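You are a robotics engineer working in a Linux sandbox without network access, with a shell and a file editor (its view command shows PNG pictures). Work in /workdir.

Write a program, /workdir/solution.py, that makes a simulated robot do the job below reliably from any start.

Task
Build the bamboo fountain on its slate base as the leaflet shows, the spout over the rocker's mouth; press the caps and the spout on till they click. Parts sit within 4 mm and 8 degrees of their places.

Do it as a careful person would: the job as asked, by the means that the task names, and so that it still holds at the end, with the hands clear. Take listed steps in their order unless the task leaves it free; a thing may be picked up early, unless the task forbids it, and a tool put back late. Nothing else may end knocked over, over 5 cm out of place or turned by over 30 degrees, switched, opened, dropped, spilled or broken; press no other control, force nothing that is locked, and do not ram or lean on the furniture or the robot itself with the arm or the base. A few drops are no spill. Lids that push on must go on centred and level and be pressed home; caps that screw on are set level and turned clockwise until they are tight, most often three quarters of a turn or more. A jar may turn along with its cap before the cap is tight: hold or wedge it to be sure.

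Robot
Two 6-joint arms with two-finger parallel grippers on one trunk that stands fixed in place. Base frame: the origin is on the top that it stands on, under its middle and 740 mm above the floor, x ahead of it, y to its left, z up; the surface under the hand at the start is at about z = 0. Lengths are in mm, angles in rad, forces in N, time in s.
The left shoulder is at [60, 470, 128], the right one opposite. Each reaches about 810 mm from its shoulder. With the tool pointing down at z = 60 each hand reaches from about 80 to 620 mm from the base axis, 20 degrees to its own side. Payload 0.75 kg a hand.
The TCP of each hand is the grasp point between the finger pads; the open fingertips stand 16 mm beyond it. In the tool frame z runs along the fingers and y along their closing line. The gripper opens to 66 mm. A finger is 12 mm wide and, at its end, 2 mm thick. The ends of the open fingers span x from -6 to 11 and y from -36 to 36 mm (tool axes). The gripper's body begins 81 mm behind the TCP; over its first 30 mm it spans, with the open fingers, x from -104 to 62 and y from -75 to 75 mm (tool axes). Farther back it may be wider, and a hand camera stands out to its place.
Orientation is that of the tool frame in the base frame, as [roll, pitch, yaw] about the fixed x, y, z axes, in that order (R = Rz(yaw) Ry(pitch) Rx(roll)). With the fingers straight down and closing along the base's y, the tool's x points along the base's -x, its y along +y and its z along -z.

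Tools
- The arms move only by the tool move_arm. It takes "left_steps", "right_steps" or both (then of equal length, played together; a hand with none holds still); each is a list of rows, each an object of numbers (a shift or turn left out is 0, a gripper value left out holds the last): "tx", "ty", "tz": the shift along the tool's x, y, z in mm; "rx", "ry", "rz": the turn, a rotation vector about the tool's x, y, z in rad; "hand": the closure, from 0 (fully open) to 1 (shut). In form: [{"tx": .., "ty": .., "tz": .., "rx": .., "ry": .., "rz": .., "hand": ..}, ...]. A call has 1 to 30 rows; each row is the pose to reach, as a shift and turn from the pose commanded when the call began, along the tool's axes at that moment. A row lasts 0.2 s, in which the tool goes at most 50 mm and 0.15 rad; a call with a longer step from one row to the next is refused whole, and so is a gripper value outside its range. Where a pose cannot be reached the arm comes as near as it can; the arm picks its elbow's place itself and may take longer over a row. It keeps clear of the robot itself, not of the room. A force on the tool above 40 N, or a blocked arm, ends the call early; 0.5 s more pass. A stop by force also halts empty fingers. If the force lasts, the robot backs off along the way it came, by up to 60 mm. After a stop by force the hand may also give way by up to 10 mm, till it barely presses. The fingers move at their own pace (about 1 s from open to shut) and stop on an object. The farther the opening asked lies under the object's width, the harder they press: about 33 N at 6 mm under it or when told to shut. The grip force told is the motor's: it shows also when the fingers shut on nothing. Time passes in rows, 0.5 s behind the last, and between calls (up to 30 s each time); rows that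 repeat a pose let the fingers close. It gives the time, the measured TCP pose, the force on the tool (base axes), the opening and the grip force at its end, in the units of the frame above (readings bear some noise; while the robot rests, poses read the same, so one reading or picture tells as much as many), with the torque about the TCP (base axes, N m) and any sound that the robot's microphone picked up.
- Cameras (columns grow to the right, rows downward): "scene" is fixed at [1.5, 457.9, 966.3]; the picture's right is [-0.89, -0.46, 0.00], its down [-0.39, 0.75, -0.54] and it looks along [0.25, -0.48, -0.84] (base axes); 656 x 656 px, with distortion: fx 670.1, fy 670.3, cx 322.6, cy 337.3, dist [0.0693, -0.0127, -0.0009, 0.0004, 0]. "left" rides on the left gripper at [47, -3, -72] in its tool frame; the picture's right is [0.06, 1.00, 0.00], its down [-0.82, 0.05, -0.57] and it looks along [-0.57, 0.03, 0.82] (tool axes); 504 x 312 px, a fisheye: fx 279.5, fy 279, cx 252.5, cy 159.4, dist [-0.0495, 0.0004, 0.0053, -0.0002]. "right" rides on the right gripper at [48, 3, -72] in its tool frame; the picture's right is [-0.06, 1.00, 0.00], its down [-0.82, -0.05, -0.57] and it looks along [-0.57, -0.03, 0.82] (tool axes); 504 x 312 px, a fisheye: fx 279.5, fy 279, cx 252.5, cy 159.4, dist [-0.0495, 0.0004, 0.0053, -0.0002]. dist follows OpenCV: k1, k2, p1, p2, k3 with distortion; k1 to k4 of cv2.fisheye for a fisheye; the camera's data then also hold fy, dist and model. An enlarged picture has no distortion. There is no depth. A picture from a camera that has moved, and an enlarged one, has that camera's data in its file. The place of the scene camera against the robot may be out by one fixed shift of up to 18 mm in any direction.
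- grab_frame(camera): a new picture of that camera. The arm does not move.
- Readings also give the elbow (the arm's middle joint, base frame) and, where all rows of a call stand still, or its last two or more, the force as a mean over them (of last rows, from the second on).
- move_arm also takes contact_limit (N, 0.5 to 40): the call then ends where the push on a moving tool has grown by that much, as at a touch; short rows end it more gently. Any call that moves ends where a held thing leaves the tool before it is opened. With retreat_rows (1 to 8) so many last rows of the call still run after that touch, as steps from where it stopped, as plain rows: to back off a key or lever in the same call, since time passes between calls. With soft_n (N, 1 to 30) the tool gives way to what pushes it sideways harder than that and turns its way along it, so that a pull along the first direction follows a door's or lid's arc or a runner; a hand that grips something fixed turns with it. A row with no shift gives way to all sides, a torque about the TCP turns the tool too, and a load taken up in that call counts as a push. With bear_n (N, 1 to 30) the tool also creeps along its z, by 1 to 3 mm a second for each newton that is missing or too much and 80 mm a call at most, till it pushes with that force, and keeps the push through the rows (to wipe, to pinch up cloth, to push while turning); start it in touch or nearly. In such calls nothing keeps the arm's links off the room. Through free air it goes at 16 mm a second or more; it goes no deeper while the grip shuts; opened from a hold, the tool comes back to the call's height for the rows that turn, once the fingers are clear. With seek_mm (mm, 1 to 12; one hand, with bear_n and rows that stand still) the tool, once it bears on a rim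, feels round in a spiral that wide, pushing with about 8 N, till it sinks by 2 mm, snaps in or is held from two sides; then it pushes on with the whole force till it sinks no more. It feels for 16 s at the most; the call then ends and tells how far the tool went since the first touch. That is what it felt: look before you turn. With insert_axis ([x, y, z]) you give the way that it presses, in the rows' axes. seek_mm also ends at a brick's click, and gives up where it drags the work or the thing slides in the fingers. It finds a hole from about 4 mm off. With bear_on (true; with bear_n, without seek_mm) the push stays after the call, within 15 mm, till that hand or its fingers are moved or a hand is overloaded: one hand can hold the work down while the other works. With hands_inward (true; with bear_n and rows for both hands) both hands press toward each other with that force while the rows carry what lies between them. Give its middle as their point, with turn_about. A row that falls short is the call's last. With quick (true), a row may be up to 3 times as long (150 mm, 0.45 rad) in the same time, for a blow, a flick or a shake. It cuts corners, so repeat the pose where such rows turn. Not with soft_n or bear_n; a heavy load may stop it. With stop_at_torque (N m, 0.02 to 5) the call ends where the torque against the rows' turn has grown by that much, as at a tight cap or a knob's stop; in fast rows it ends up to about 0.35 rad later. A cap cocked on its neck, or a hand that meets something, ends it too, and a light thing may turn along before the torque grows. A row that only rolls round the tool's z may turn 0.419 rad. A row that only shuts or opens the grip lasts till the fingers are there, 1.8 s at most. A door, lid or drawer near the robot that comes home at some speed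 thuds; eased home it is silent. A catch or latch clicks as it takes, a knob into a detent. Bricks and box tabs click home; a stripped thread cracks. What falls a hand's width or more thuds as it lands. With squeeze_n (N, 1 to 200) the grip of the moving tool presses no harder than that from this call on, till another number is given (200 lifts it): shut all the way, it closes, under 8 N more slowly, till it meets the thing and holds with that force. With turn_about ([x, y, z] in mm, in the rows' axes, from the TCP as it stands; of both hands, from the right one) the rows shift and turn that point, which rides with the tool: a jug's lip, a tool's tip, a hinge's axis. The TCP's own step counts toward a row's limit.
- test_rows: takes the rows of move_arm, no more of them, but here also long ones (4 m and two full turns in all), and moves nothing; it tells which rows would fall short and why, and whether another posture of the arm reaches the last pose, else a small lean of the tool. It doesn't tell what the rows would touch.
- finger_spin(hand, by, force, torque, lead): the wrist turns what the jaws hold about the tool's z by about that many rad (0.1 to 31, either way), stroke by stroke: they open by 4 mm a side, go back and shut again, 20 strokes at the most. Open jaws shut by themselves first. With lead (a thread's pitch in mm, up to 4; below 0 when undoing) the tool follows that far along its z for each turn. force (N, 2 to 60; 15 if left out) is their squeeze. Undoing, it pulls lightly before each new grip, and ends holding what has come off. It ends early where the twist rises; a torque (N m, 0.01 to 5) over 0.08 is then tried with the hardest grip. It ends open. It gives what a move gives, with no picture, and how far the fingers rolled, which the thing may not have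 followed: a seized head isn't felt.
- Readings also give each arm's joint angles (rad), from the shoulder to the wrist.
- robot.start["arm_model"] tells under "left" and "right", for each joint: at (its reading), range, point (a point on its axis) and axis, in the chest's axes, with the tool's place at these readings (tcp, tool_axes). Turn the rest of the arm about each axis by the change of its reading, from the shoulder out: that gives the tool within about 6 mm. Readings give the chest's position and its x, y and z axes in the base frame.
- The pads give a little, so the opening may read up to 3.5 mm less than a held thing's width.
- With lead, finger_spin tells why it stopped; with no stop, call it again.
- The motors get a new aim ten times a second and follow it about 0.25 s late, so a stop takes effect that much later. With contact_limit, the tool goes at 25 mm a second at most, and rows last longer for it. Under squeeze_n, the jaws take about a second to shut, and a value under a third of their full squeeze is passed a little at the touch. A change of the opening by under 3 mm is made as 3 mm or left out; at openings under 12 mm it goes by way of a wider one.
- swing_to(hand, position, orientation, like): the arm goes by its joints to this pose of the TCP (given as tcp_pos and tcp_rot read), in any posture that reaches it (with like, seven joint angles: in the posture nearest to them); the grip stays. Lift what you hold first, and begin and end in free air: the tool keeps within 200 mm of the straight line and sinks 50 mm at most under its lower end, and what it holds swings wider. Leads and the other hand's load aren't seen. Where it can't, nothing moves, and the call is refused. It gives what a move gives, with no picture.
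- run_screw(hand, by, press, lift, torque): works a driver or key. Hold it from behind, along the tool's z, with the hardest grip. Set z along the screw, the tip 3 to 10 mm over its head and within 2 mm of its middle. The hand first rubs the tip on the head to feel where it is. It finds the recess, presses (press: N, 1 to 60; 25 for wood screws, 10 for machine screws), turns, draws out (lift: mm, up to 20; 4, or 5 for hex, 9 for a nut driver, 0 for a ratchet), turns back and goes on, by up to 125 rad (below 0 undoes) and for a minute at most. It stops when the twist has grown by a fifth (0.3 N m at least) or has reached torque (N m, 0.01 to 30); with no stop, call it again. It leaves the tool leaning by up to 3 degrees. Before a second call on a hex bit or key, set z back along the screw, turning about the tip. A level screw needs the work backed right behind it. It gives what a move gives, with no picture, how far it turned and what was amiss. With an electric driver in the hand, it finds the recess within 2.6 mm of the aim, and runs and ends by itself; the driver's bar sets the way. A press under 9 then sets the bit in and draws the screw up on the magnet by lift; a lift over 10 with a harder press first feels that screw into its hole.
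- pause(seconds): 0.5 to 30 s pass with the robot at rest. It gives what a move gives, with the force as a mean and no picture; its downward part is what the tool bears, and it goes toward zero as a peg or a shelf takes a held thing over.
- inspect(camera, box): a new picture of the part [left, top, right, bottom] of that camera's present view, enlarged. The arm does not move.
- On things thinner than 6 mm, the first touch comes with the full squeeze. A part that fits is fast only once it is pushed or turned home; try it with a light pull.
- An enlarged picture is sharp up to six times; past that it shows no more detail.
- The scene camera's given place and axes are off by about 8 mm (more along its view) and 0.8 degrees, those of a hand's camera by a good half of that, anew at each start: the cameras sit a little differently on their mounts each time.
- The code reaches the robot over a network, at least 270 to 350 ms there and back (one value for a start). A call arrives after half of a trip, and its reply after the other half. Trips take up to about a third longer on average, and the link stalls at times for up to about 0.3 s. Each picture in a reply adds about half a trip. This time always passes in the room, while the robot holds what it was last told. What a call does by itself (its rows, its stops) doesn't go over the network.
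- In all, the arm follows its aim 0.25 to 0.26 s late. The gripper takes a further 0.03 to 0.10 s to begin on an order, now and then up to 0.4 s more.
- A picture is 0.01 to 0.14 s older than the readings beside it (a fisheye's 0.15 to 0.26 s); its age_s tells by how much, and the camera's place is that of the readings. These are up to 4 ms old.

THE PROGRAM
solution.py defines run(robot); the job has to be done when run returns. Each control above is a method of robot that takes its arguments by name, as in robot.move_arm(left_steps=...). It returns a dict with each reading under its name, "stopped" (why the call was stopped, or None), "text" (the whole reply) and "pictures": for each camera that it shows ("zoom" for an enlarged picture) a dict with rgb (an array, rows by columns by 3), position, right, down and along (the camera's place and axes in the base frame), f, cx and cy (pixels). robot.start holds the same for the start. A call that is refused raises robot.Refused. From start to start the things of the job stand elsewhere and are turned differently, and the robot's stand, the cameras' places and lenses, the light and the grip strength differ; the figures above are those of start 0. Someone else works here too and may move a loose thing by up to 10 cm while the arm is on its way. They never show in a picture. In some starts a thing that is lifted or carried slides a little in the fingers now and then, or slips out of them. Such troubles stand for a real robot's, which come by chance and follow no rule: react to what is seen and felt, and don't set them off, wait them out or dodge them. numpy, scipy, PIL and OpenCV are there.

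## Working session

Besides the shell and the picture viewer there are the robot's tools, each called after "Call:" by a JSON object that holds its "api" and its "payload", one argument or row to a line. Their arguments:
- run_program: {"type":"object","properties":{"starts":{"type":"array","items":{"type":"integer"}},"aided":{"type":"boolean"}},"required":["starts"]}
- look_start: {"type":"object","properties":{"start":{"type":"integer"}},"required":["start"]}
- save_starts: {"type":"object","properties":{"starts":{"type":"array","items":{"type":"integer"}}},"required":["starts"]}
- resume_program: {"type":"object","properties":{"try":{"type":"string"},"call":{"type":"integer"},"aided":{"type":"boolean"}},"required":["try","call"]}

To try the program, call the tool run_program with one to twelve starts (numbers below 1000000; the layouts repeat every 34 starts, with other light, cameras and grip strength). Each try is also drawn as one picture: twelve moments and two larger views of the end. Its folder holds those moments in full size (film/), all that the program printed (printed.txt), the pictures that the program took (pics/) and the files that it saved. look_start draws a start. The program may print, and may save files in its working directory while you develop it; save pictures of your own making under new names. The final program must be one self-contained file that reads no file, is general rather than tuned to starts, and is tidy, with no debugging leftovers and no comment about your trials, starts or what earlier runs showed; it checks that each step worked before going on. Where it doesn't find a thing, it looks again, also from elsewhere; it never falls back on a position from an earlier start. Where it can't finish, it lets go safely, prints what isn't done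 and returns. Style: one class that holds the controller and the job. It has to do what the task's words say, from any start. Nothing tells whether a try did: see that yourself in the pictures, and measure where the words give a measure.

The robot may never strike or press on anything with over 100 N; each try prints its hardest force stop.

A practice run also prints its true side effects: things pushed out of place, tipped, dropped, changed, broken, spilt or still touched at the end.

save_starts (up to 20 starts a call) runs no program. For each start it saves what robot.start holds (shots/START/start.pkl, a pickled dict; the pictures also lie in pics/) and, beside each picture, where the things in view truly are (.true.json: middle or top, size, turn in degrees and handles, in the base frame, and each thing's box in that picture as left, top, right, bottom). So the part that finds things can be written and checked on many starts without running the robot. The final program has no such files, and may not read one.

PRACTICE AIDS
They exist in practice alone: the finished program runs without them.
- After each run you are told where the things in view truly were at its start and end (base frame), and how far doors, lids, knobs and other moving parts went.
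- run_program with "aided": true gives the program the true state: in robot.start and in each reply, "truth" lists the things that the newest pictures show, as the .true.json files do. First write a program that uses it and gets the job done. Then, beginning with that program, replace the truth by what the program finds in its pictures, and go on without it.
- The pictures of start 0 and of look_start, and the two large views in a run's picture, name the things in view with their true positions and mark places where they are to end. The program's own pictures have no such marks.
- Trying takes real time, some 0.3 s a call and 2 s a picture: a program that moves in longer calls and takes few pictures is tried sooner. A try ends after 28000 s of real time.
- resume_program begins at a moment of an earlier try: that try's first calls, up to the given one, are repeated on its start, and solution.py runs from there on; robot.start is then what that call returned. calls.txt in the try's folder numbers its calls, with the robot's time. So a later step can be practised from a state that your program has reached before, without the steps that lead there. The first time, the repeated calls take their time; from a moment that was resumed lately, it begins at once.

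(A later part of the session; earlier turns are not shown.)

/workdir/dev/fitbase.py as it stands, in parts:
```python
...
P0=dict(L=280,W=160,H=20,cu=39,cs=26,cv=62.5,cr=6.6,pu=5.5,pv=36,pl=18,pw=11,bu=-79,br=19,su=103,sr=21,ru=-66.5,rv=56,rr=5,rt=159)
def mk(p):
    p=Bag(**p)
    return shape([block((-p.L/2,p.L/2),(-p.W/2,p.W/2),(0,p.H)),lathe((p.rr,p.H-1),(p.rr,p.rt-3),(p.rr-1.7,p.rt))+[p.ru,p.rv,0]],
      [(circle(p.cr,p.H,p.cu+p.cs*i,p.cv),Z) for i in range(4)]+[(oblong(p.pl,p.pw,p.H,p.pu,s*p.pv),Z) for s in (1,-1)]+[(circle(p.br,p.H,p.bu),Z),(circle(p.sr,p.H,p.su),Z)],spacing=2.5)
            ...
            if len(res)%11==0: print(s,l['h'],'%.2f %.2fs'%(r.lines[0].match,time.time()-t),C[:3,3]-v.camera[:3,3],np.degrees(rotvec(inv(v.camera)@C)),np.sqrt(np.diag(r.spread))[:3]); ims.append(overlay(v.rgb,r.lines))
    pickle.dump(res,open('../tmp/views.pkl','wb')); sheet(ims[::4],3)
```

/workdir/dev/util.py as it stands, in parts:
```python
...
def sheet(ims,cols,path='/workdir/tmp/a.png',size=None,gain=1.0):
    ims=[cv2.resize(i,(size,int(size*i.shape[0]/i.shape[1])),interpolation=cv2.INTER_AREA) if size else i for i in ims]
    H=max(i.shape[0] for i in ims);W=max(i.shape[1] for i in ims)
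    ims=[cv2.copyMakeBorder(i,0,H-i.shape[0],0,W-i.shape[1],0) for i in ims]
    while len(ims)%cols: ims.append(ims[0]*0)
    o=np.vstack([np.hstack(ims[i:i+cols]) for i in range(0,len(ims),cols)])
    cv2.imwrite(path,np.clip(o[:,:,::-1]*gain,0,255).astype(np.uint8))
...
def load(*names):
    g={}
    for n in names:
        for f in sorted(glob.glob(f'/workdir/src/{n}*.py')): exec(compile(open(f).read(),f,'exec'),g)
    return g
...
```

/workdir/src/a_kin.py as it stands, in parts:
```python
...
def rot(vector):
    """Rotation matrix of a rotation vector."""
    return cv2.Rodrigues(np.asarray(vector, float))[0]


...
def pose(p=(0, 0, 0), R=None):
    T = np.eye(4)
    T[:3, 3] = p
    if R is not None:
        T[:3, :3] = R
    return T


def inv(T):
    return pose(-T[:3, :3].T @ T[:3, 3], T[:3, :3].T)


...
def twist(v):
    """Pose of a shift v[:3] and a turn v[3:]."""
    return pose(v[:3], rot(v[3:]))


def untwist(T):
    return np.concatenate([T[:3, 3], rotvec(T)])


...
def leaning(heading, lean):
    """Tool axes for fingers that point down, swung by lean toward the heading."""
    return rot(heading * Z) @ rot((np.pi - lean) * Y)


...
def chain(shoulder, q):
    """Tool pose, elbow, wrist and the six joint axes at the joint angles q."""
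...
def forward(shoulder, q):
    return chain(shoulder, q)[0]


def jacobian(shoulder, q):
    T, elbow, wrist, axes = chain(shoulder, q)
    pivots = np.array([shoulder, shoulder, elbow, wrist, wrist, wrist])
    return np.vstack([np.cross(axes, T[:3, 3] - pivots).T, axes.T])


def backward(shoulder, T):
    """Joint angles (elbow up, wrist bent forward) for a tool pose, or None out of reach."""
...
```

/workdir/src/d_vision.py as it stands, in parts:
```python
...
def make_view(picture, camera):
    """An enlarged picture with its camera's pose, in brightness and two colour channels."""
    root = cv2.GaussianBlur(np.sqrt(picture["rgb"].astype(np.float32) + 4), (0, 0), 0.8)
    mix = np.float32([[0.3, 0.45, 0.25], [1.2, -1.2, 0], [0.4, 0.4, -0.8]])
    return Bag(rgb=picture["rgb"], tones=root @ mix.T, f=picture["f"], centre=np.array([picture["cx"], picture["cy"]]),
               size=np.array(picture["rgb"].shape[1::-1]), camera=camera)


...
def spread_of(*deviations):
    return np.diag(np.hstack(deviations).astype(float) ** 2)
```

View /workdir/tmp/a.png

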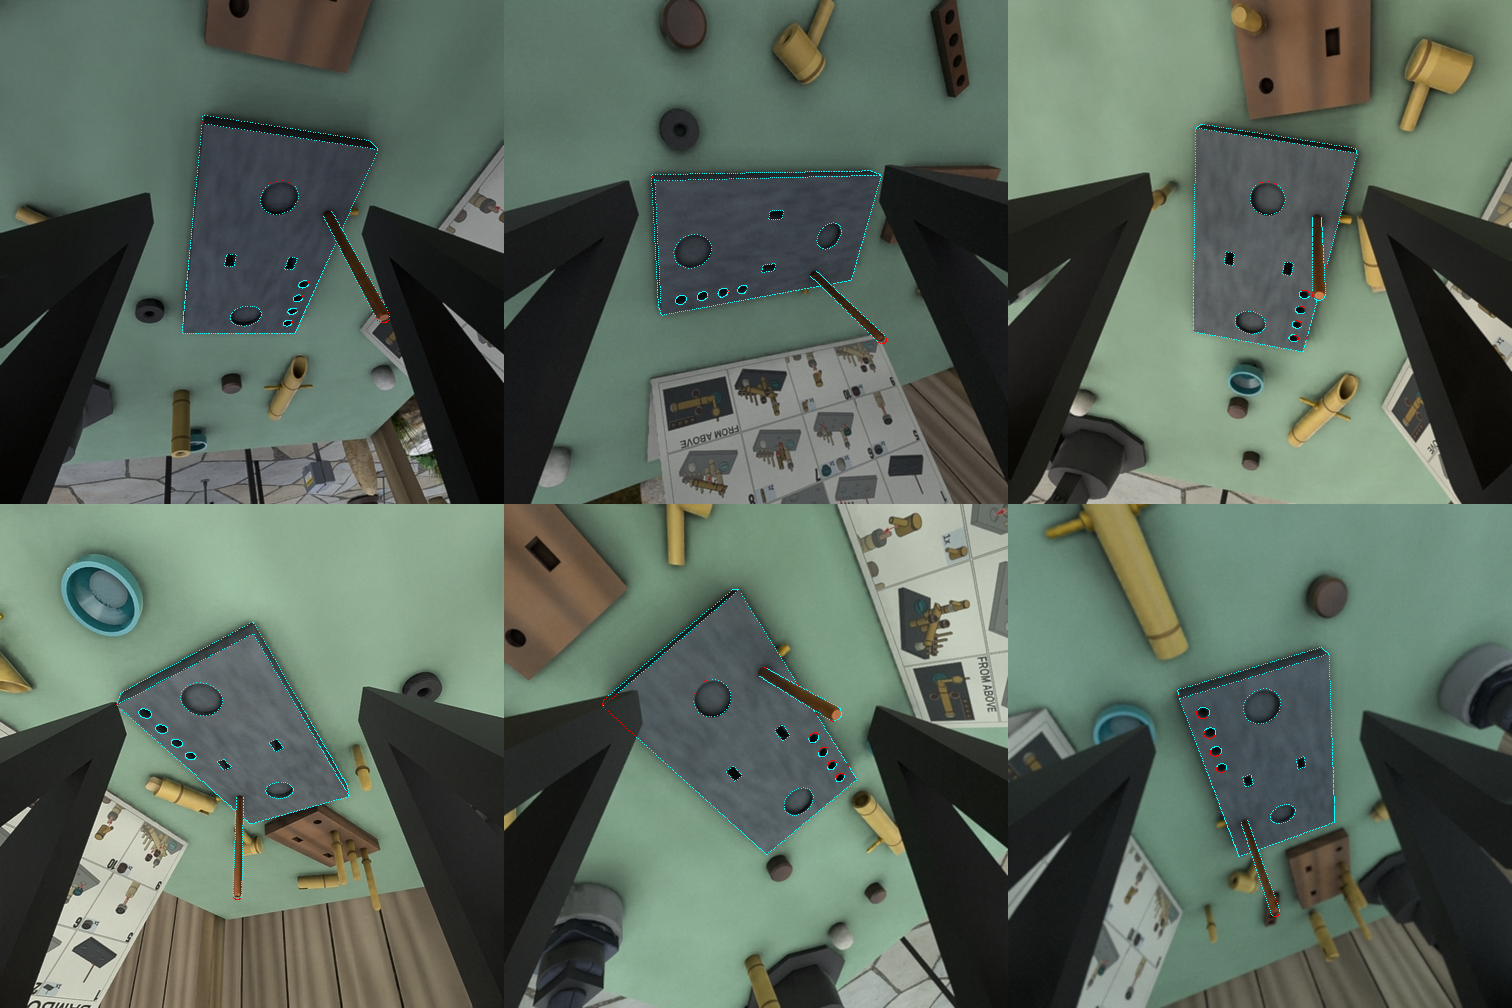

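```bash
cd /workdir/dev; cat >> util.py <<'E'
def dim_rows(g,view,C,T,form,forms,line,things=(),h=.15):
    """jacobian of normal displacement wrt shape params, pose twist in the camera frame"""
    from scipy.spatial import cKDTree
    M=g['inv'](C)@T; local=g['apply'](M,line.at); px=g['project'](view,local)
    key=lambda f,i:np.hstack([f.at[i],8*(f.n1[i]+f.n2[i])])
    J=[]
    for f in forms:
        if not hasattr(f,'tree'): f.tree=cKDTree(key(f,slice(None)))
        j=f.tree.query(key(form,line.index))[1]
        d=f.at[j]-line.at; al=f.along[j]; d-=al*(d*al).sum(1)[:,None]; d[np.linalg.norm(d,axis=1)>5*h]=0
        J.append(((g['project'](view,g['apply'](M,line.at+d))-px)*line.normal).sum(1)/h)
    depth=local[:,2:]
    push=np.hstack([line.normal,-(line.normal*local[:,:2]).sum(1)[:,None]/depth])*view.f/depth
    return np.array(J).T,np.hstack([push,np.cross(local,push)]),px
E
cat > fitbase2.py <<'E'
from fitbase import *
res=pickle.load(open('../tmp/views.pkl','rb'))
for r in res: r['v']=make_view(r['pic'],r['read'])
P=dict(P0); names=[k for k in P if k!='L']
for it in range(5):
    form=mk(P); forms=[mk({**P,k:P[k]+.15}) for k in names]
    n=len(names); H=np.eye(n+18)*1e-3; b=np.zeros(n+18); gs=[]
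    for r in res:
        v=r['v']; f=fit([(v,form,())],lambda x:[(r['C']@twist(x),r['B'])],spread_of([15]*3,[.05]*3),(3,2)); r['C']=f.poses[0][0]; l=f.lines[0]; r['cov']=f.spread; r['match']=l.match
        if r['k']: continue
        Js,Jp,px=dim_rows(globals(),v,r['C'],r['B'],form,forms,l)
        Ji=np.zeros((len(px),18)); k=3*(2*(0,5,15).index(r['s'])+(r['h']=='right'))
        Ji[:,k]=((px-v.centre)*l.normal).sum(1)/100; Ji[:,k+1:k+3]=l.normal
        J=np.hstack([Js,Ji]); w=l.weight[:,None]
        J=J-Jp@np.linalg.solve(Jp.T@(w*Jp),Jp.T@(w*J)); H+=J.T@(w*J); b+=J.T@(l.weight*l.gap); gs.append(np.sqrt(l.weight@l.gap**2/l.weight.sum()))
    d=np.linalg.solve(H[:n,:n],b[:n])
    for k,e in zip(names,d): P[k]+=e
print(np.mean(gs),{k:round(float(v),2) for k,v in P.items()}); d=np.linalg.solve(H,b); print(d[:n]); print(d[n:].reshape(6,3), np.sqrt(np.diag(np.linalg.inv(H)))[n:n+3]); print(np.sort([r['match'] for r in res])[:10])
for r in res: del r['v']
pickle.dump(res,open('../tmp/views.pkl','wb'))
E
time python3 fitbase2.py
```

```text
0.24149599862285254 {'L': 280.0, 'W': 160.04, 'H': 21.7, 'cu': 39.95, 'cs': 26.0, 'cv': 62.07, 'cr': 5.73, 'pu': 4.9, 'pv': 36.03, 'pl': 18.08, 'pw': 10.02, 'bu': -78.04, 'br': 18.6, 'su': 102.38, 'sr': 20.61, 'ru': -66.06, 'rv': 56.08, 'rr': 4.61, 'rt': 159.0}
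[-0.028  0.056 -0.024  0.005 -0.012 -0.    -0.01  -0.009 -0.001 -0.002 -0.001 -0.006 -0.007 -0.     0.035 -0.057 -0.007 -0.253]
[[-0.556  0.411 -1.412]
 [-0.202 -0.044 -0.937]
 [-0.363  0.51  -1.086]
 [ 0.001 -0.185 -0.651]
 [-0.798  0.185 -1.692]
 [-0.382 -0.771 -0.822]] [0.154 0.341 0.377]
[0.548 0.772 0.782 0.795 0.796 0.809 0.817 0.818 0.819 0.821]
real	0m22.334s
user	0m38.453s
sys	0m0.826s
```

```bash
cd /workdir/dev; cat > kin.py <<'E'
from util import *
globals().update(load('a_'))
from scipy.optimize import least_squares
res=pickle.load(open('../tmp/views.pkl','rb'))
SG={'left':np.array([-1,1,1,-1,1,-1.]),'right':np.ones(6)}
SH={'left':np.array([60,470,128.]),'right':np.array([60,-470,128.])}
def rpy(r): return rot(r[2]*Z)@rot(r[1]*Y)@rot(r[0]*X)
def grav(sh,q):
    T,e,w,ax=chain(sh,q); t=np.zeros(6)
    piv=[sh,sh,e,w,w,w]
    for m,p,n in ((.8,sh+(e-sh)*.7,2),(.75,e+(w-e)*.6,3),(.85,w+70*T[:3,2]-8*T[:3,0],6)):
        for j in range(n): t[j]+=ax[j]@np.cross(p-piv[j],-9.81e-3*m*Z)
    return t
for r in res:
    h=r['h']; r['q']=np.delete(r['r'][h+'_joint angles'],2)*SG[h]; r['T']=pose(r['r'][h+'_tcp_pos'],rpy(r['r'][h+'_tcp_rot'])); r['g']=grav(SH[h],r['q'])
    r['tau']=jacobian(SH[h],r['q']).T@np.r_[np.array(r['r'][h+'_mean force'])*1e-3,r['r'][h+'_moment']]
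if __name__=='__main__':
  for s in (0,5,15):
    for h in SG:
        L=[r for r in res if r['s']==s and r['h']==h and r['match']>.75]
        d=np.array([untwist(inv(forward(SH[h],r['q']))@r['T']) for r in L]); 
        M=inv(L[0]['T'])@L[0]['read']
        print('==',s,h,len(L),'fk-read',d.mean(0),d.std(0),M[:3,3])
        E=np.array([r['cmd']-r['q'] for r in L if r['k']==0]); tau=np.array([r['tau'] for r in L if r['k']==0]);G=np.array([r['g'] for r in L if r['k']==0])
        print('cmd-read min',E.min(0),'max',E.max(0))
        if s==0 and h=='left':
            for j in range(6):
                A=np.c_[tau[:,j],G[:,j],np.ones(len(G))]; c=np.linalg.lstsq(A,E[:,j],rcond=None)[0]; print(j,c*1e3,(A@c-E[:,j]).std()*1e3)
        for mode in (0,1,2,3):
            sig=np.r_[[.05]*6,[5]*3,[.015]*3,[.02 if mode>0 else 1e-6]*6,[.01 if mode>1 else 1e-6]*12,[5 if mode>2 else 1e-5]*3,[.02 if mode>2 else 1e-6]*2]
            def err(x): return np.array([untwist(inv(r['C'])@pose(SH[h])@twist(np.r_[x[30:35],0])@forward(np.zeros(3),r['q']+x[:6]+x[12:18]*r['g']+x[18:24]*np.tanh(r['g']/.05)+x[24:30]*np.tanh(-r['tau']/[1,1,.5,.1,.1,.05]))@M@twist(x[6:12])) for r in L])
            W=[np.linalg.cholesky(np.linalg.inv(r['cov']+np.diag([.4**2]*3+[.001**2]*3))).T for r in L]
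            o=least_squares(lambda x:np.r_[np.hstack([w@e for w,e in zip(W,err(x*sig))]),x],np.zeros(len(sig)),max_nfev=8); x=o.x*sig
            e=err(x); print(mode,'%.0f'%o.cost,e.std(0)*[1,1,1,57,57,57])
            if mode==3: print('  off',x[:6],'mount',x[6:12],'\n  flex',x[12:18],'back',x[18:24],'dir',x[24:30],'base',x[30:])
E
time python3 kin.py
```

```text
== 0 left 44 fk-read [ 0.21  -0.079 -0.131  0.    -0.001 -0.001] [0.289 0.323 0.301 0.001 0.001 0.001] [ 47.513  -1.614 -71.692]
cmd-read min [-0.01  -0.038 -0.028 -0.009 -0.012 -0.013] max [0.009 0.007 0.017 0.009 0.011 0.015]
0 [2.572 0.    0.776] 4.699022008693612
1 [  1.366   4.27  -54.231] 11.204911993279545
2 [ -2.124 -15.534  52.093] 11.199147501934156
3 [  0.652 -25.751   1.414] 4.192281456398257
4 [ 0.138 -0.787 -1.682] 5.827412300063173
5 [-41.876  20.396   0.596] 5.01454787663616
0 134 [0.541 0.716 0.72  0.104 0.088 0.064]
1 130 [0.546 0.703 0.712 0.101 0.087 0.056]
2 125 [0.547 0.685 0.684 0.098 0.09  0.056]
3 88 [0.4   0.582 0.601 0.088 0.069 0.047]
  off [-0.019 -0.009 -0.009  0.06  -0.013 -0.02 ] mount [-2.844 -0.427 -6.318 -0.008 -0.001 -0.002] 
  flex [-0.    -0.     0.001 -0.015 -0.016  0.001] back [ 0.    -0.    -0.     0.     0.001 -0.002] dir [-0.     0.001 -0.     0.     0.    -0.   ] base [-3.095 -1.824 -2.043  0.014  0.005]
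== 0 right 44 fk-read [ 0.257  0.015  0.082  0.    -0.001  0.001] [0.231 0.396 0.258 0.001 0.001 0.001] [ 47.384   2.616 -73.345]
cmd-read min [-0.006 -0.033 -0.03  -0.005 -0.008 -0.009] max [0.01  0.    0.01  0.005 0.014 0.014]
0 377 [1.125 1.088 1.111 0.135 0.126 0.096]
1 187 [0.836 1.093 0.573 0.138 0.084 0.075]
2 180 [0.82  1.068 0.578 0.138 0.085 0.08 ]
3 65 [0.375 0.45  0.397 0.08  0.074 0.045]
  off [-0.007  0.002  0.008  0.026 -0.043 -0.002] mount [ 0.41   2.983 10.332  0.001  0.001  0.   ] 
  flex [ 0.    -0.    -0.     0.002 -0.005  0.001] back [ 0.     0.     0.     0.     0.001 -0.001] dir [ 0.  0.  0.  0. -0.  0.] base [-6.915 -1.488  1.01   0.001 -0.003]
== 5 left 44 fk-read [ 0.153 -0.072  0.054  0.    -0.001 -0.001] [0.311 0.321 0.22  0.001 0.001 0.001] [ 47.738  -1.489 -71.962]
cmd-read min [-0.007 -0.029 -0.033 -0.009 -0.01  -0.009] max [ 0.01  -0.     0.009  0.008  0.009  0.01 ]
0 168 [0.859 0.975 0.557 0.152 0.145 0.094]
1 136 [0.791 0.873 0.497 0.138 0.109 0.068]
2 130 [0.754 0.85  0.51  0.134 0.104 0.061]
3 95 [0.549 0.848 0.517 0.126 0.073 0.053]
  off [-0.005 -0.016  0.016  0.019 -0.018 -0.029] mount [-1.077  4.965 -5.208 -0.007  0.006  0.002] 
  flex [ 0.     0.    -0.003  0.001  0.011  0.001] back [ 0.    -0.001  0.001 -0.    -0.001  0.003] dir [ 0.    -0.001  0.    -0.    -0.     0.   ] base [-2.495 -1.442 -0.842  0.003  0.01 ]
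== 5 right 44 fk-read [ 0.319 -0.007 -0.136  0.    -0.001  0.001] [0.273 0.343 0.348 0.001 0.001 0.001] [ 47.781   2.459 -73.075]
cmd-read min [-0.011 -0.038 -0.035 -0.006 -0.01  -0.013] max [0.015 0.001 0.011 0.008 0.005 0.015]
0 262 [0.944 0.972 0.63  0.132 0.109 0.103]
1 161 [0.742 0.937 0.471 0.111 0.087 0.09 ]
2 155 [0.736 0.934 0.459 0.113 0.084 0.088]
3 87 [0.36  0.572 0.474 0.085 0.071 0.067]
  off [ 0.008 -0.007  0.027 -0.025 -0.032  0.   ] mount [ 3.469 -0.691  5.478 -0.005  0.006  0.002] 
  flex [ 0.    -0.    -0.008 -0.003  0.006  0.   ] back [-0.    -0.     0.001  0.    -0.002  0.   ] dir [ 0. -0.  0.  0. -0.  0.] base [-7.106  1.458 -1.251 -0.008  0.009]
== 15 left 44 fk-read [ 0.26  -0.08   0.09  -0.    -0.001 -0.001] [0.296 0.364 0.316 0.001 0.001 0.001] [ 47.549  -1.84  -71.51 ]
cmd-read min [-0.008 -0.029 -0.03  -0.011 -0.009 -0.011] max [ 0.011 -0.002  0.004  0.007  0.008  0.017]
0 215 [0.722 1.161 0.974 0.187 0.116 0.125]
1 176 [0.663 1.145 0.912 0.155 0.111 0.12 ]
2 170 [0.67  1.163 0.896 0.155 0.107 0.12 ]
3 151 [0.628 1.21  0.893 0.164 0.08  0.119]
  off [ 0.006 -0.01   0.018 -0.023 -0.007  0.015] mount [-0.112  1.294  1.695  0.012 -0.007 -0.003] 
  flex [-0.    -0.    -0.005 -0.008  0.006 -0.   ] back [-0.    -0.     0.001  0.    -0.001 -0.   ] dir [-0.001  0.    -0.     0.     0.     0.001] base [-0.606  1.921 -1.828  0.006  0.007]
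== 15 right 43 fk-read [ 0.195  0.239 -0.116  0.    -0.001  0.001] [0.285 0.251 0.331 0.001 0.001 0.001] [ 47.396   2.628 -73.338]
cmd-read min [-0.008 -0.037 -0.024 -0.003 -0.009 -0.011] max [0.01  0.    0.003 0.01  0.004 0.013]
0 474 [2.008 2.287 1.367 0.312 0.237 0.152]
1 444 [2.018 2.216 1.234 0.324 0.243 0.146]
2 433 [2.02  2.209 1.209 0.324 0.242 0.144]
3 350 [2.021 1.894 1.209 0.288 0.246 0.128]
  off [-0.031 -0.003  0.038  0.077  0.054  0.041] mount [  0.263  -2.915 -10.997   0.003   0.004   0.007] 
  flex [ 0.    -0.001 -0.013 -0.009  0.006 -0.001] back [-0.    -0.     0.002 -0.002 -0.002  0.002] dir [ 0. -0.  0.  0.  0.  0.] base [ 3.915 -0.979 -6.994 -0.005  0.007]
real	0m19.899s
user	0m31.550s
sys	0m0.180s
```

```bash
cd /workdir/dev; python3 -c "import matplotlib" ; cat > k2.py <<'E'
from kin import *
np.set_printoptions(precision=1)
L=[r for r in res if r['s']==5 and r['h']=='right']
for a,r in list(zip(L,L[1:]))[3:24]:
    print(r['k'],'d',((r['cmd']-a['cmd'])*1e3).round().astype(int),'E',((r['cmd']-r['q'])*1e3).round().astype(int),'tau',r['tau'],'g',r['g'][1:5])
for s in (0,5,15):
  for h in SG:
    L=[r for r in res if r['s']==s and r['h']==h]
    P=[(a,r) for a,r in zip(L,L[1:]) if r['k']==0]
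    o=[]
    for j in range(6):
        Q=[(a,r) for a,r in P if abs((r['cmd']-a['cmd'])[j])>.06]
        A=np.array([[np.sign((r['cmd']-a['cmd'])[j]),r['g'][j]*(j in(1,2,4))] for a,r in Q]); E=np.array([(r['cmd']-r['q'])[j] for a,r in Q])*1e3
        c=np.linalg.lstsq(A,E,rcond=None)[0]; o.append('%5.1f %5.1f (%.1f)'%(*c,(A@c-E).std()))
    print(s,h,' | '.join(o))
E
python3 k2.py
```

```text
0 d [  81 -234  514  301 -341 1017] E [ 10 -33   8   2 -10  15] tau [-0.2 -0.5 -3.2 -0.2 -2.1 -0.1] g [5.8 4.  0.  0.2]
0 d [ 136  516 -694 -253  443  -96] E [  0  -5 -20  -4  -1  -4] tau [-0.8  1.7  3.8  0.2  3.   0.1] g [8.2 3.7 0.1 0. ]
0 d [-109  126 -257  132   58 -391] E [ -4 -16  -8   6  -3  -8] tau [-0.5  2.2  3.8 -0.1  3.5  0.1] g [8.7 3.6 0.  0. ]
0 d [-257 -267  368  670 -170 1387] E [ -6 -34   5   6  -4   7] tau [-1.4 -0.4 -3.2  0.2 -3.1 -0.1] g [ 7.7  3.8 -0.2  0.1]
0 d [  101   208  -235  -678   114 -1983] E [  5 -10 -14  -6   1  -5] tau [-0.6  1.2  2.9 -0.   2.6  0. ] g [8.5 3.7 0.  0. ]
0 d [ -73 -606 1006   43 -794  141] E [ -7 -31  -1   4   0   0] tau [ 0.4 -0.2 -3.  -0.1 -1.9 -0.1] g [ 5.7  4.  -0.   0.2]
0 d [ 191 -163   53   91  234  790] E [ 15 -26   2   1   3  13] tau [-0.2 -0.2 -2.6 -0.3 -1.8 -0.2] g [ 4.6  4.  -0.   0.2]
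1 d [ -5   1  -2   4   0 -12] E [ 10 -24  -1   1   3   1] tau [-0.2 -0.3 -2.7 -0.1 -1.7  0.1] g [ 4.6  4.  -0.   0.2]
2 d [ 5 -8 -1  4  3 -5] E [  9 -26  -2   3  -3  -1] tau [-0.3  0.4 -1.  -0.2 -1.   0. ] g [ 4.5  4.  -0.   0.2]
3 d [ 3  4 -4 -2 -1  7] E [ 12 -22  -6   1  -6   6] tau [-0.2  0.7  0.  -0.2 -0.5 -0. ] g [ 4.5  4.  -0.   0.2]
4 d [ 3 -3  7 -6  1  3] E [ 13 -21  -2  -6  -1   9] tau [-0.4 -0.3 -2.7 -0.2 -1.7 -0. ] g [ 4.5  4.  -0.   0.2]
5 d [  1   4 -10  -1   5   7] E [ 11 -18 -12  -2   3  11] tau [-0.3  0.5 -0.1 -0.2 -0.4 -0.1] g [ 4.5  4.  -0.   0.2]
6 d [ 5 10 -6  1  0 -4] E [  7  -9 -13   2  -6   5] tau [-0.3  0.6  2.1 -0.2  1.2 -0.1] g [ 4.5  4.  -0.   0.2]
7 d [-7 -4  4  1  3  6] E [ -1 -14  -9   1  -1   8] tau [-0.   0.1 -0.7 -0.1 -0.4 -0.1] g [ 4.5  4.  -0.   0.2]
8 d [ 0  0 -1 -4 -2  7] E [  0 -13 -10  -3  -4  15] tau [ 0.3  0.5  1.   0.   0.4 -0.1] g [ 4.5  4.  -0.   0.2]
9 d [ 1 -4  0 -3 -7  5] E [  1 -18 -10   2  -9   1] tau [-0.1  1.2  1.9 -0.1  0.7 -0.1] g [ 4.5  4.  -0.   0.2]
10 d [ 0 -5 -2  2 -8 -4] E [  3 -23 -12   2  -6  -2] tau [-0.3  1.5  1.3 -0.2  0.2 -0. ] g [ 4.5  4.  -0.   0.2]
11 d [ 1 -1  1  0  6  9] E [  4 -24 -11   0  -2   6] tau [-0.1  1.   0.5 -0.1 -0.3 -0. ] g [ 4.5  4.  -0.   0.2]
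0 d [ -23  230 -413 -174  343 -387] E [ -4 -13 -11  -2  -4  -8] tau [-0.   1.   3.2  0.3  1.9  0.1] g [5.8 3.9 0.1 0.1]
0 d [-280   67  -13  271 -126 -281] E [  3 -15 -11   2   1  -1] tau [ 0.2  1.2  3.4 -0.   2.1  0.1] g [ 6.2  3.9 -0.1  0.1]
0 d [ 195 -202  368   71 -232  915] E [  6 -30   7   7  -4   2] tau [-0.6 -0.2 -2.9 -0.1 -1.8 -0.1] g [ 5.2  4.  -0.1  0.2]
0 left   3.8   0.0 (3.5) |   9.7  -3.1 (5.2) |   5.4  -2.2 (11.9) |   4.6   0.0 (3.1) |   0.8 -13.3 (6.6) |   5.4   0.0 (4.6)
0 right   5.6   0.0 (2.3) |   9.3  -3.0 (4.5) |   8.0  -1.9 (7.7) |   2.8   0.0 (2.3) |   1.0 -18.9 (4.1) |   5.4   0.0 (3.5)
5 left   2.9   0.0 (3.2) |  11.5  -2.7 (4.2) |   9.9  -2.3 (7.1) |   2.8   0.0 (3.0) |   3.7  -5.7 (3.4) |   4.8   0.0 (3.4)
5 right   6.3   0.0 (3.9) |  12.7  -2.9 (5.9) |  10.6  -1.8 (7.2) |   3.4   0.0 (2.8) |   1.5 -16.8 (3.3) |   7.3   0.0 (4.2)
15 left   4.7   0.0 (2.3) |  10.0  -2.6 (3.4) |   7.9  -2.2 (5.6) |   4.3   0.0 (2.8) |   3.4   6.8 (3.5) |   7.7   0.0 (3.5)
15 right   4.2   0.0 (2.6) |  10.1  -2.9 (3.4) |   6.1  -1.9 (5.3) |   3.3   0.0 (2.1) |  -1.3 -26.2 (3.8) |   5.5   0.0 (3.0)Traceback (most recent call last):
  File "<string>", line 1, in <module>
    import matplotlib
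ModuleNotFoundError: No module named 'matplotlib'
```

```bash
cd /workdir; cat > dev/exp2.py <<'E'
import pickle
SG={'left':np.array([-1,1,1,-1,1,-1.]),'right':np.ones(6)}
def rpy(r): return rot(r[2]*Z)@rot(r[1]*Y)@rot(r[0]*X)
def run(robot):
    s=robot.start; h='right'; sh=np.array([60,-470,128.]); f=open('out.txt','w')
    rq=lambda r: np.delete(r[h+'_joint angles'],2)*SG[h]
    T=pose([400,-200,200],leaning(0.5,0))
    robot.move_arm(**{h+'_steps':[dict(tz=-30),dict(tz=-60)]})
    r=robot.swing_to(hand=h,position=list(T[:3,3]),orientation=[np.pi,0,.5-np.pi])
    q0=backward(sh,T); cmd=[q0]
    def go(qs,tag='',**k):
        rows=[dict(zip(('tx','ty','tz','rx','ry','rz'),map(float,untwist(inv(forward(sh,cmd[0]))@forward(sh,q))))) for q in qs]
        r=robot.move_arm(**{h+'_steps':rows},**k); cmd[0]=qs[-1]
        print(tag,((cmd[0]-q0)*1e3).round().astype(int)[0],((rq(r)-q0)*1e3).round().astype(int),r[h+'_force'],file=f)
    for d in list(range(0,30,3))+list(range(30,-30,-3))+list(range(-30,1,3)): go([q0+d*1e-3])
    for i in range(4): go([q0],'hold')
    D=np.array([5,11,9,4,4,6])*1e-3
    for rep in (1,2):
      for d in (0,2,4,2,0,-2,-4,0,20,0):
        go([q0+d*1e-3+D*a for a in (2,-1.75,1.5,-1.3,1.1,-.9,0) for _ in range(rep)],'dither%d'%rep)
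    log=[]
    robot.move_arm(left_steps=[dict(tz=-30),dict(tz=-60)])
    from scipy.spatial.transform import Rotation as Ro
    sw=lambda h,p,R: robot.swing_to(hand=h,position=p,orientation=list(Ro.from_matrix(R).as_euler('xyz')))
    sw('left',[330,150,340],leaning(-1.4,.95))
    for hd in (-0.17,.6,1.4,2.2,2.97):
        r=sw('right',[350,-80,270],leaning(hd+.34,0))
        for hand in (0,1):
            r=robot.move_arm(right_steps=[dict(hand=hand)]*2)
            log.append((r,robot.inspect(camera='left',box=[122,0,382,260])['pictures']['zoom'],robot.inspect(camera='left',box=[202,50,322,170])['pictures']['zoom']))
    pickle.dump(log,open('log.pkl','wb'))
E
cat src/a_kin.py dev/exp2.py > solution.py
```

```text
(no output)
```

Call:
{"api": "run_program", "payload": {
  "starts": [5],
  "aided": true
}}

```text
start 5: the program ran to its end; ended at 156 s after 104 calls; force stops 0; side effects: none; picture: runs/005_start5/film.png
truly, at the start (base frame, mm): catch bowl middle [356.0, -143.0, 15.0], turned 7.0 degrees; knocking stone middle [58.0, -302.0, 18.0], turned 133.0 degrees; forked post middle [482.0, 110.0, 14.0], turned -157.0 degrees; forked post middle [424.0, 530.0, 14.0], turned 72.0 degrees; bamboo rocker middle [487.0, -200.0, 15.0], turned -108.0 degrees; bamboo column middle [58.0, -216.0, 50.0], turned -69.0 degrees; corded collar middle [150.0, 88.0, 7.0], turned -57.0 degrees; short cane middle [236.0, 148.0, 33.0], turned 156.0 degrees; medium cane middle [310.0, 355.0, 48.0], turned -74.0 degrees; long cane middle [322.0, 310.0, 57.0], turned -74.0 degrees; longest cane middle [297.0, 399.0, 66.0], turned -74.0 degrees; fence rail middle [111.0, 344.0, 6.0], turned 178.0 degrees; post cap middle [349.0, -237.0, 11.0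], turned 160.0 degrees; post cap middle [389.0, -402.0, 11.0], turned -114.0 degrees; bamboo spout middle [474.0, 279.0, 12.0], turned -99.0 degrees; slate base middle [357.0, 80.0, 80.0], turned -90.0 degrees
truly, at the end (base frame, mm): catch bowl middle [356.0, -143.0, 15.0], turned 7.0 degrees; knocking stone middle [58.0, -302.0, 18.0], turned 133.0 degrees; forked post middle [482.0, 110.0, 14.0], turned -157.0 degrees; forked post middle [424.0, 530.0, 14.0], turned 72.0 degrees; bamboo rocker middle [487.0, -200.0, 15.0], turned -108.0 degrees; bamboo column middle [58.0, -216.0, 50.0], turned -69.0 degrees; corded collar middle [150.0, 88.0, 7.0], turned -57.0 degrees; short cane middle [236.0, 148.0, 33.0], turned 156.0 degrees; medium cane middle [310.0, 355.0, 48.0], turned -74.0 degrees; long cane middle [322.0, 310.0, 57.0], turned -74.0 degrees; longest cane middle [297.0, 399.0, 66.0], turned -74.0 degrees; fence rail middle [111.0, 344.0, 6.0], turned 178.0 degrees; post cap middle [349.0, -237.0, 11.0], turned 160.0 degrees; post cap middle [389.0, -402.0, 11.0], turned -114.0 degrees; bamboo spout middle [474.0, 279.0, 12.0], turned -99.0 degrees; slate base middle [357.0, 80.0, 80.0], turned -90.0 degrees
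```

```bash
cd /workdir; cat runs/005_start5/out.txt; cd dev; python3 - <<'E'
from util import *
L=pickle.load(open('../runs/005_start5/log.pkl','rb'))
sheet([L[i][1]['rgb'] for i in (0,2,4,5,6,8)],3,gain=1.8)
E
```

```text
 0 [ 4 33 -2  2  4  4] [9.4, 8.1, 2.8]
 3 [ 4 29  5  5  0  2] [7.9, 7.9, 2.5]
 6 [ 4 29  7  5  4  2] [6.8, 4.6, 2.9]
 9 [ 4 29 14  7  6  2] [6.5, 5.0, 3.2]
 12 [ 6 29 14 10 21  4] [-1.1, -3.0, -0.9]
 15 [11 29 14 10 16  9] [5.4, 2.8, 3.3]
 18 [11 29 19 14 18 12] [3.1, 2.3, 2.6]
 21 [13 29 28 17 16 16] [4.0, 2.3, 3.3]
 24 [18 29 28 21 21 21] [-0.6, -0.6, 2.6]
 27 [20 36 28 26 32 23] [-2.7, -1.8, 0.1]
 30 [24 36 31 30 30 28] [2.3, 1.5, 3.9]
 27 [24 36 35 30 28 24] [3.1, 2.0, 2.5]
 24 [24 36 35 26 27 24] [-3.1, -3.4, -1.6]
 21 [24 36 35 24 25 24] [-5.3, -5.0, -3.1]
 18 [24 36 28 17 23 24] [-7.1, -4.3, -3.7]
 15 [24 36 28 16 14 23] [2.4, 3.0, -0.6]
 12 [20 38 28 12 14 19] [-2.4, -0.9, -4.6]
 9 [13 38 22 12 13 12] [-2.2, -1.7, -3.7]
 6 [13 38 21  9  4 11] [1.4, 2.6, -2.4]
 3 [10 33 17  3  0  7] [3.9, 3.9, -2.1]
 0 [ 8 33 14  3  4  4] [-1.6, -0.3, -4.9]
 -3 [ 6 31 10  0  2  0] [-0.8, 0.9, -5.5]
 -6 [ 4 29  3 -5  2  0] [-1.1, 0.0, -4.3]
 -9 [-1 24  1 -9 -7 -5] [2.6, 1.7, -1.9]
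 -12 [ -3  21   0 -12 -12  -9] [1.8, 3.8, -1.5]
 -15 [-11  19  -2 -12 -12 -12] [-0.3, 1.7, -3.7]
 -18 [-15  17  -7 -16 -15 -16] [-0.4, 0.5, -4.9]
 -21 [-15  17  -9 -17 -17 -17] [-0.1, 0.7, -4.4]
 -24 [-18  10 -11 -21 -19 -21] [0.9, 1.6, -4.0]
 -27 [-20   5 -11 -23 -29 -24] [1.6, 2.3, -2.9]
 -30 [-25   1 -14 -24 -29 -31] [0.6, 1.2, -4.0]
 -27 [-25   0 -14 -24 -31 -30] [0.9, 0.2, -2.5]
 -24 [-25   0 -14 -24 -28 -28] [0.3, 0.3, -1.0]
 -21 [-25   0 -14 -24 -21 -28] [-0.4, -1.4, -1.8]
 -18 [-20   0 -14 -23 -17 -23] [0.0, -2.2, -1.3]
 -15 [-20   0 -13 -16 -19 -21] [3.2, 1.0, 2.4]
 -12 [-18   0  -7 -14 -17 -17] [4.4, 2.6, 2.3]
 -9 [-17   0  -7 -10 -14 -14] [1.1, 0.3, 4.3]
 -6 [-11   8  -7 -10  -7  -7] [-2.7, -2.5, -0.4]
 -3 [-8 12 -6 -7 -1 -3] [-0.9, -2.4, 1.8]
 0 [-6 12 -2 -5 -1 -3] [3.3, 0.2, 3.6]
hold 0 [-6 14 -2 -2  0 -3] [-1.4, -2.5, 1.5]
hold 0 [-6 14 -2 -2  0 -3] [-0.7, -1.7, 0.6]
hold 0 [-6 14 -2 -2  0 -3] [-0.5, -1.3, 1.8]
hold 0 [-6 14 -2 -2  0 -3] [-0.5, -1.2, 1.7]
dither1 0 [-3 22  8 -2 -5 -3] [-1.3, -0.5, -1.2]
dither1 2 [ 3 26  7  0  7  4] [-2.4, -2.3, -3.8]
dither1 4 [ 4 31  5  3  4  7] [6.8, 5.9, 1.8]
dither1 2 [ 4 29  1  2  7  7] [-0.1, 0.5, -0.1]
dither1 0 [ 3 26  3  0  6 -3] [-1.0, -0.5, -2.7]
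dither1 -2 [ 3 21  7 -3  4 -2] [-0.5, 0.0, -1.4]
dither1 -4 [-3 15  8 -5 -7 -9] [0.9, 0.7, -0.5]
dither1 0 [-3 19  7 -2 -1 -3] [1.6, -0.1, -0.6]
dither1 20 [24 40 22 19 25 19] [-1.8, -0.2, -1.1]
dither1 0 [ 8 21  7  2  0  5] [5.1, 4.1, 1.0]
dither2 0 [ 3 21  5 -2  0  4] [-1.8, -1.5, -2.0]
dither2 2 [-1 21  7  2  9 -3] [-4.9, -3.5, -2.2]
dither2 4 [ 6 29 -7  3 14  7] [1.0, 0.2, 0.3]
dither2 2 [-3 24  8  0  6  0] [0.1, -0.9, -1.2]
dither2 0 [ 4 19  7 -2  6  2] [-3.6, -3.1, -2.9]
dither2 -2 [ 1 21  0 -3 -3  2] [3.7, 3.7, 1.5]
dither2 -4 [-4 15 -2 -3 -1 -5] [6.2, 5.1, 3.5]
dither2 0 [ 3 21  5 -2  0  0] [1.1, -0.2, -0.3]
dither2 20 [24 45 14 19 27 23] [1.3, 0.5, -1.0]
dither2 0 [ 6 19  3 -2  4  0] [1.5, 1.0, -1.4]
```

View /workdir/tmp/a.png

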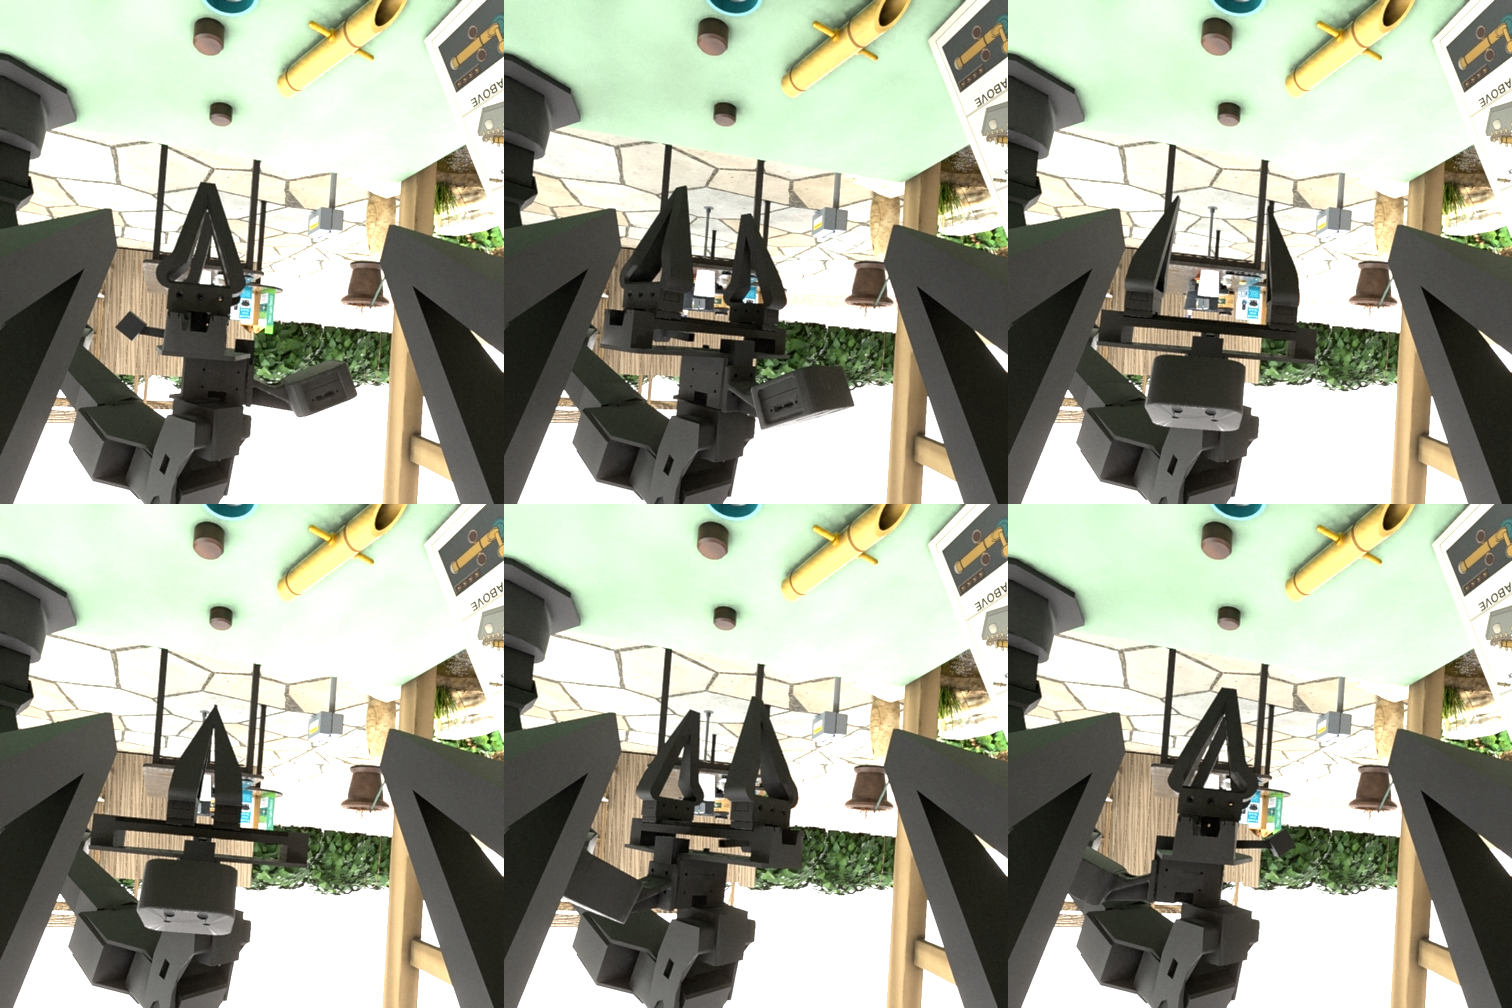

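```bash
cd /workdir; cat > dev/exp3.py <<'E'
import pickle
def rpy(r): return rot(r[2]*Z)@rot(r[1]*Y)@rot(r[0]*X)
def run(robot):
    s=robot.start; h='right'; sh=np.array([60,-470,128.]); f=open('out.txt','w')
    rq=lambda r: np.delete(r[h+'_joint angles'],2)
    T=pose([400,-200,200],leaning(0.5,0))
    robot.move_arm(**{h+'_steps':[dict(tz=-30),dict(tz=-60)]})
    r=robot.swing_to(hand=h,position=list(T[:3,3]),orientation=[np.pi,0,.5-np.pi])
    q0=backward(sh,T); cmd=[T]
    def go(Ts,tag='',**k):
        rows=[dict(zip(('tx','ty','tz','rx','ry','rz'),map(float,untwist(inv(cmd[0])@q)))) for q in Ts]
        r=robot.move_arm(**{h+'_steps':rows},**k); cmd[0]=Ts[-1]
        show(tag,r)
    def show(tag,r): print(tag,r['time_s'],((rq(r)-q0)*1e3).round().astype(int),(r[h+'_tcp_pos']-T[:3,3]).round(1),r[h+'_force'],file=f)
    D=np.array([5,11,9,4,4,6])*1e-3
    go([forward(sh,q0+D*a) for a in (2,-1.75,1.5,-1.3,1.1,-.9,0,0)],'dither')
    for i in range(6): go([pose([.02*(-1)**i,0,0])@T],'tiny')
    for i in range(6): go([pose([.3*(-1)**i,0,0])@T],'.3')
    for i in range(6):
        go([pose([1*(-1)**i,0,0])@T],'1')
        if i>3: show('pause',robot.pause(seconds=.5)); go([cmd[0]],'hold')
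    for i in range(6): go([pose([1*(-1)**i,0,0])@T]*3,'1x3')
    for i in range(1,21):
        go([pose([.4*i,0,0])@T],'ramp%.1f'%(.4*i))
    for i in range(4):
        go([pose([0,0,z])@T for z in (5,10,15,20,20,18,16,14,12,10,8,6,5,4,3,2,1,0)],'down')
    for i in range(4):
        go([pose([0,0,z])@T for z in (20,20,0)],'downfast')
E
cat src/a_kin.py dev/exp3.py > solution.py
```

```text
(no output)
```

Call:
{"api": "run_program", "payload": {
  "starts": [5],
  "aided": true
}}

```text
start 5: the program ran to its end; ended at 84 s after 59 calls; force stops 0; side effects: none; picture: runs/006_start5/film.png
truly, at the start (base frame, mm): catch bowl middle [356.0, -143.0, 15.0], turned 7.0 degrees; knocking stone middle [58.0, -302.0, 18.0], turned 133.0 degrees; forked post middle [482.0, 110.0, 14.0], turned -157.0 degrees; forked post middle [424.0, 530.0, 14.0], turned 72.0 degrees; bamboo rocker middle [487.0, -200.0, 15.0], turned -108.0 degrees; bamboo column middle [58.0, -216.0, 50.0], turned -69.0 degrees; corded collar middle [150.0, 88.0, 7.0], turned -57.0 degrees; short cane middle [236.0, 148.0, 33.0], turned 156.0 degrees; medium cane middle [310.0, 355.0, 48.0], turned -74.0 degrees; long cane middle [322.0, 310.0, 57.0], turned -74.0 degrees; longest cane middle [297.0, 399.0, 66.0], turned -74.0 degrees; fence rail middle [111.0, 344.0, 6.0], turned 178.0 degrees; post cap middle [349.0, -237.0, 11.0], turned 160.0 degrees; post cap middle [389.0, -402.0, 11.0], turned -114.0 degrees; bamboo spout middle [474.0, 279.0, 12.0], turned -99.0 degrees; slate base middle [357.0, 80.0, 80.0], turned -90.0 degrees
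truly, at the end (base frame, mm): catch bowl middle [356.0, -143.0, 15.0], turned 7.0 degrees; knocking stone middle [58.0, -302.0, 18.0], turned 133.0 degrees; forked post middle [482.0, 110.0, 14.0], turned -157.0 degrees; forked post middle [424.0, 530.0, 14.0], turned 72.0 degrees; bamboo rocker middle [487.0, -200.0, 15.0], turned -108.0 degrees; bamboo column middle [58.0, -216.0, 50.0], turned -69.0 degrees; corded collar middle [150.0, 88.0, 7.0], turned -57.0 degrees; short cane middle [236.0, 148.0, 33.0], turned 156.0 degrees; medium cane middle [310.0, 355.0, 48.0], turned -74.0 degrees; long cane middle [322.0, 310.0, 57.0], turned -74.0 degrees; longest cane middle [297.0, 399.0, 66.0], turned -74.0 degrees; fence rail middle [111.0, 344.0, 6.0], turned 178.0 degrees; post cap middle [349.0, -237.0, 11.0], turned 160.0 degrees; post cap middle [389.0, -402.0, 11.0], turned -114.0 degrees; bamboo spout middle [474.0, 279.0, 12.0], turned -99.0 degrees; slate base middle [357.0, 80.0, 80.0], turned -90.0 degrees
```

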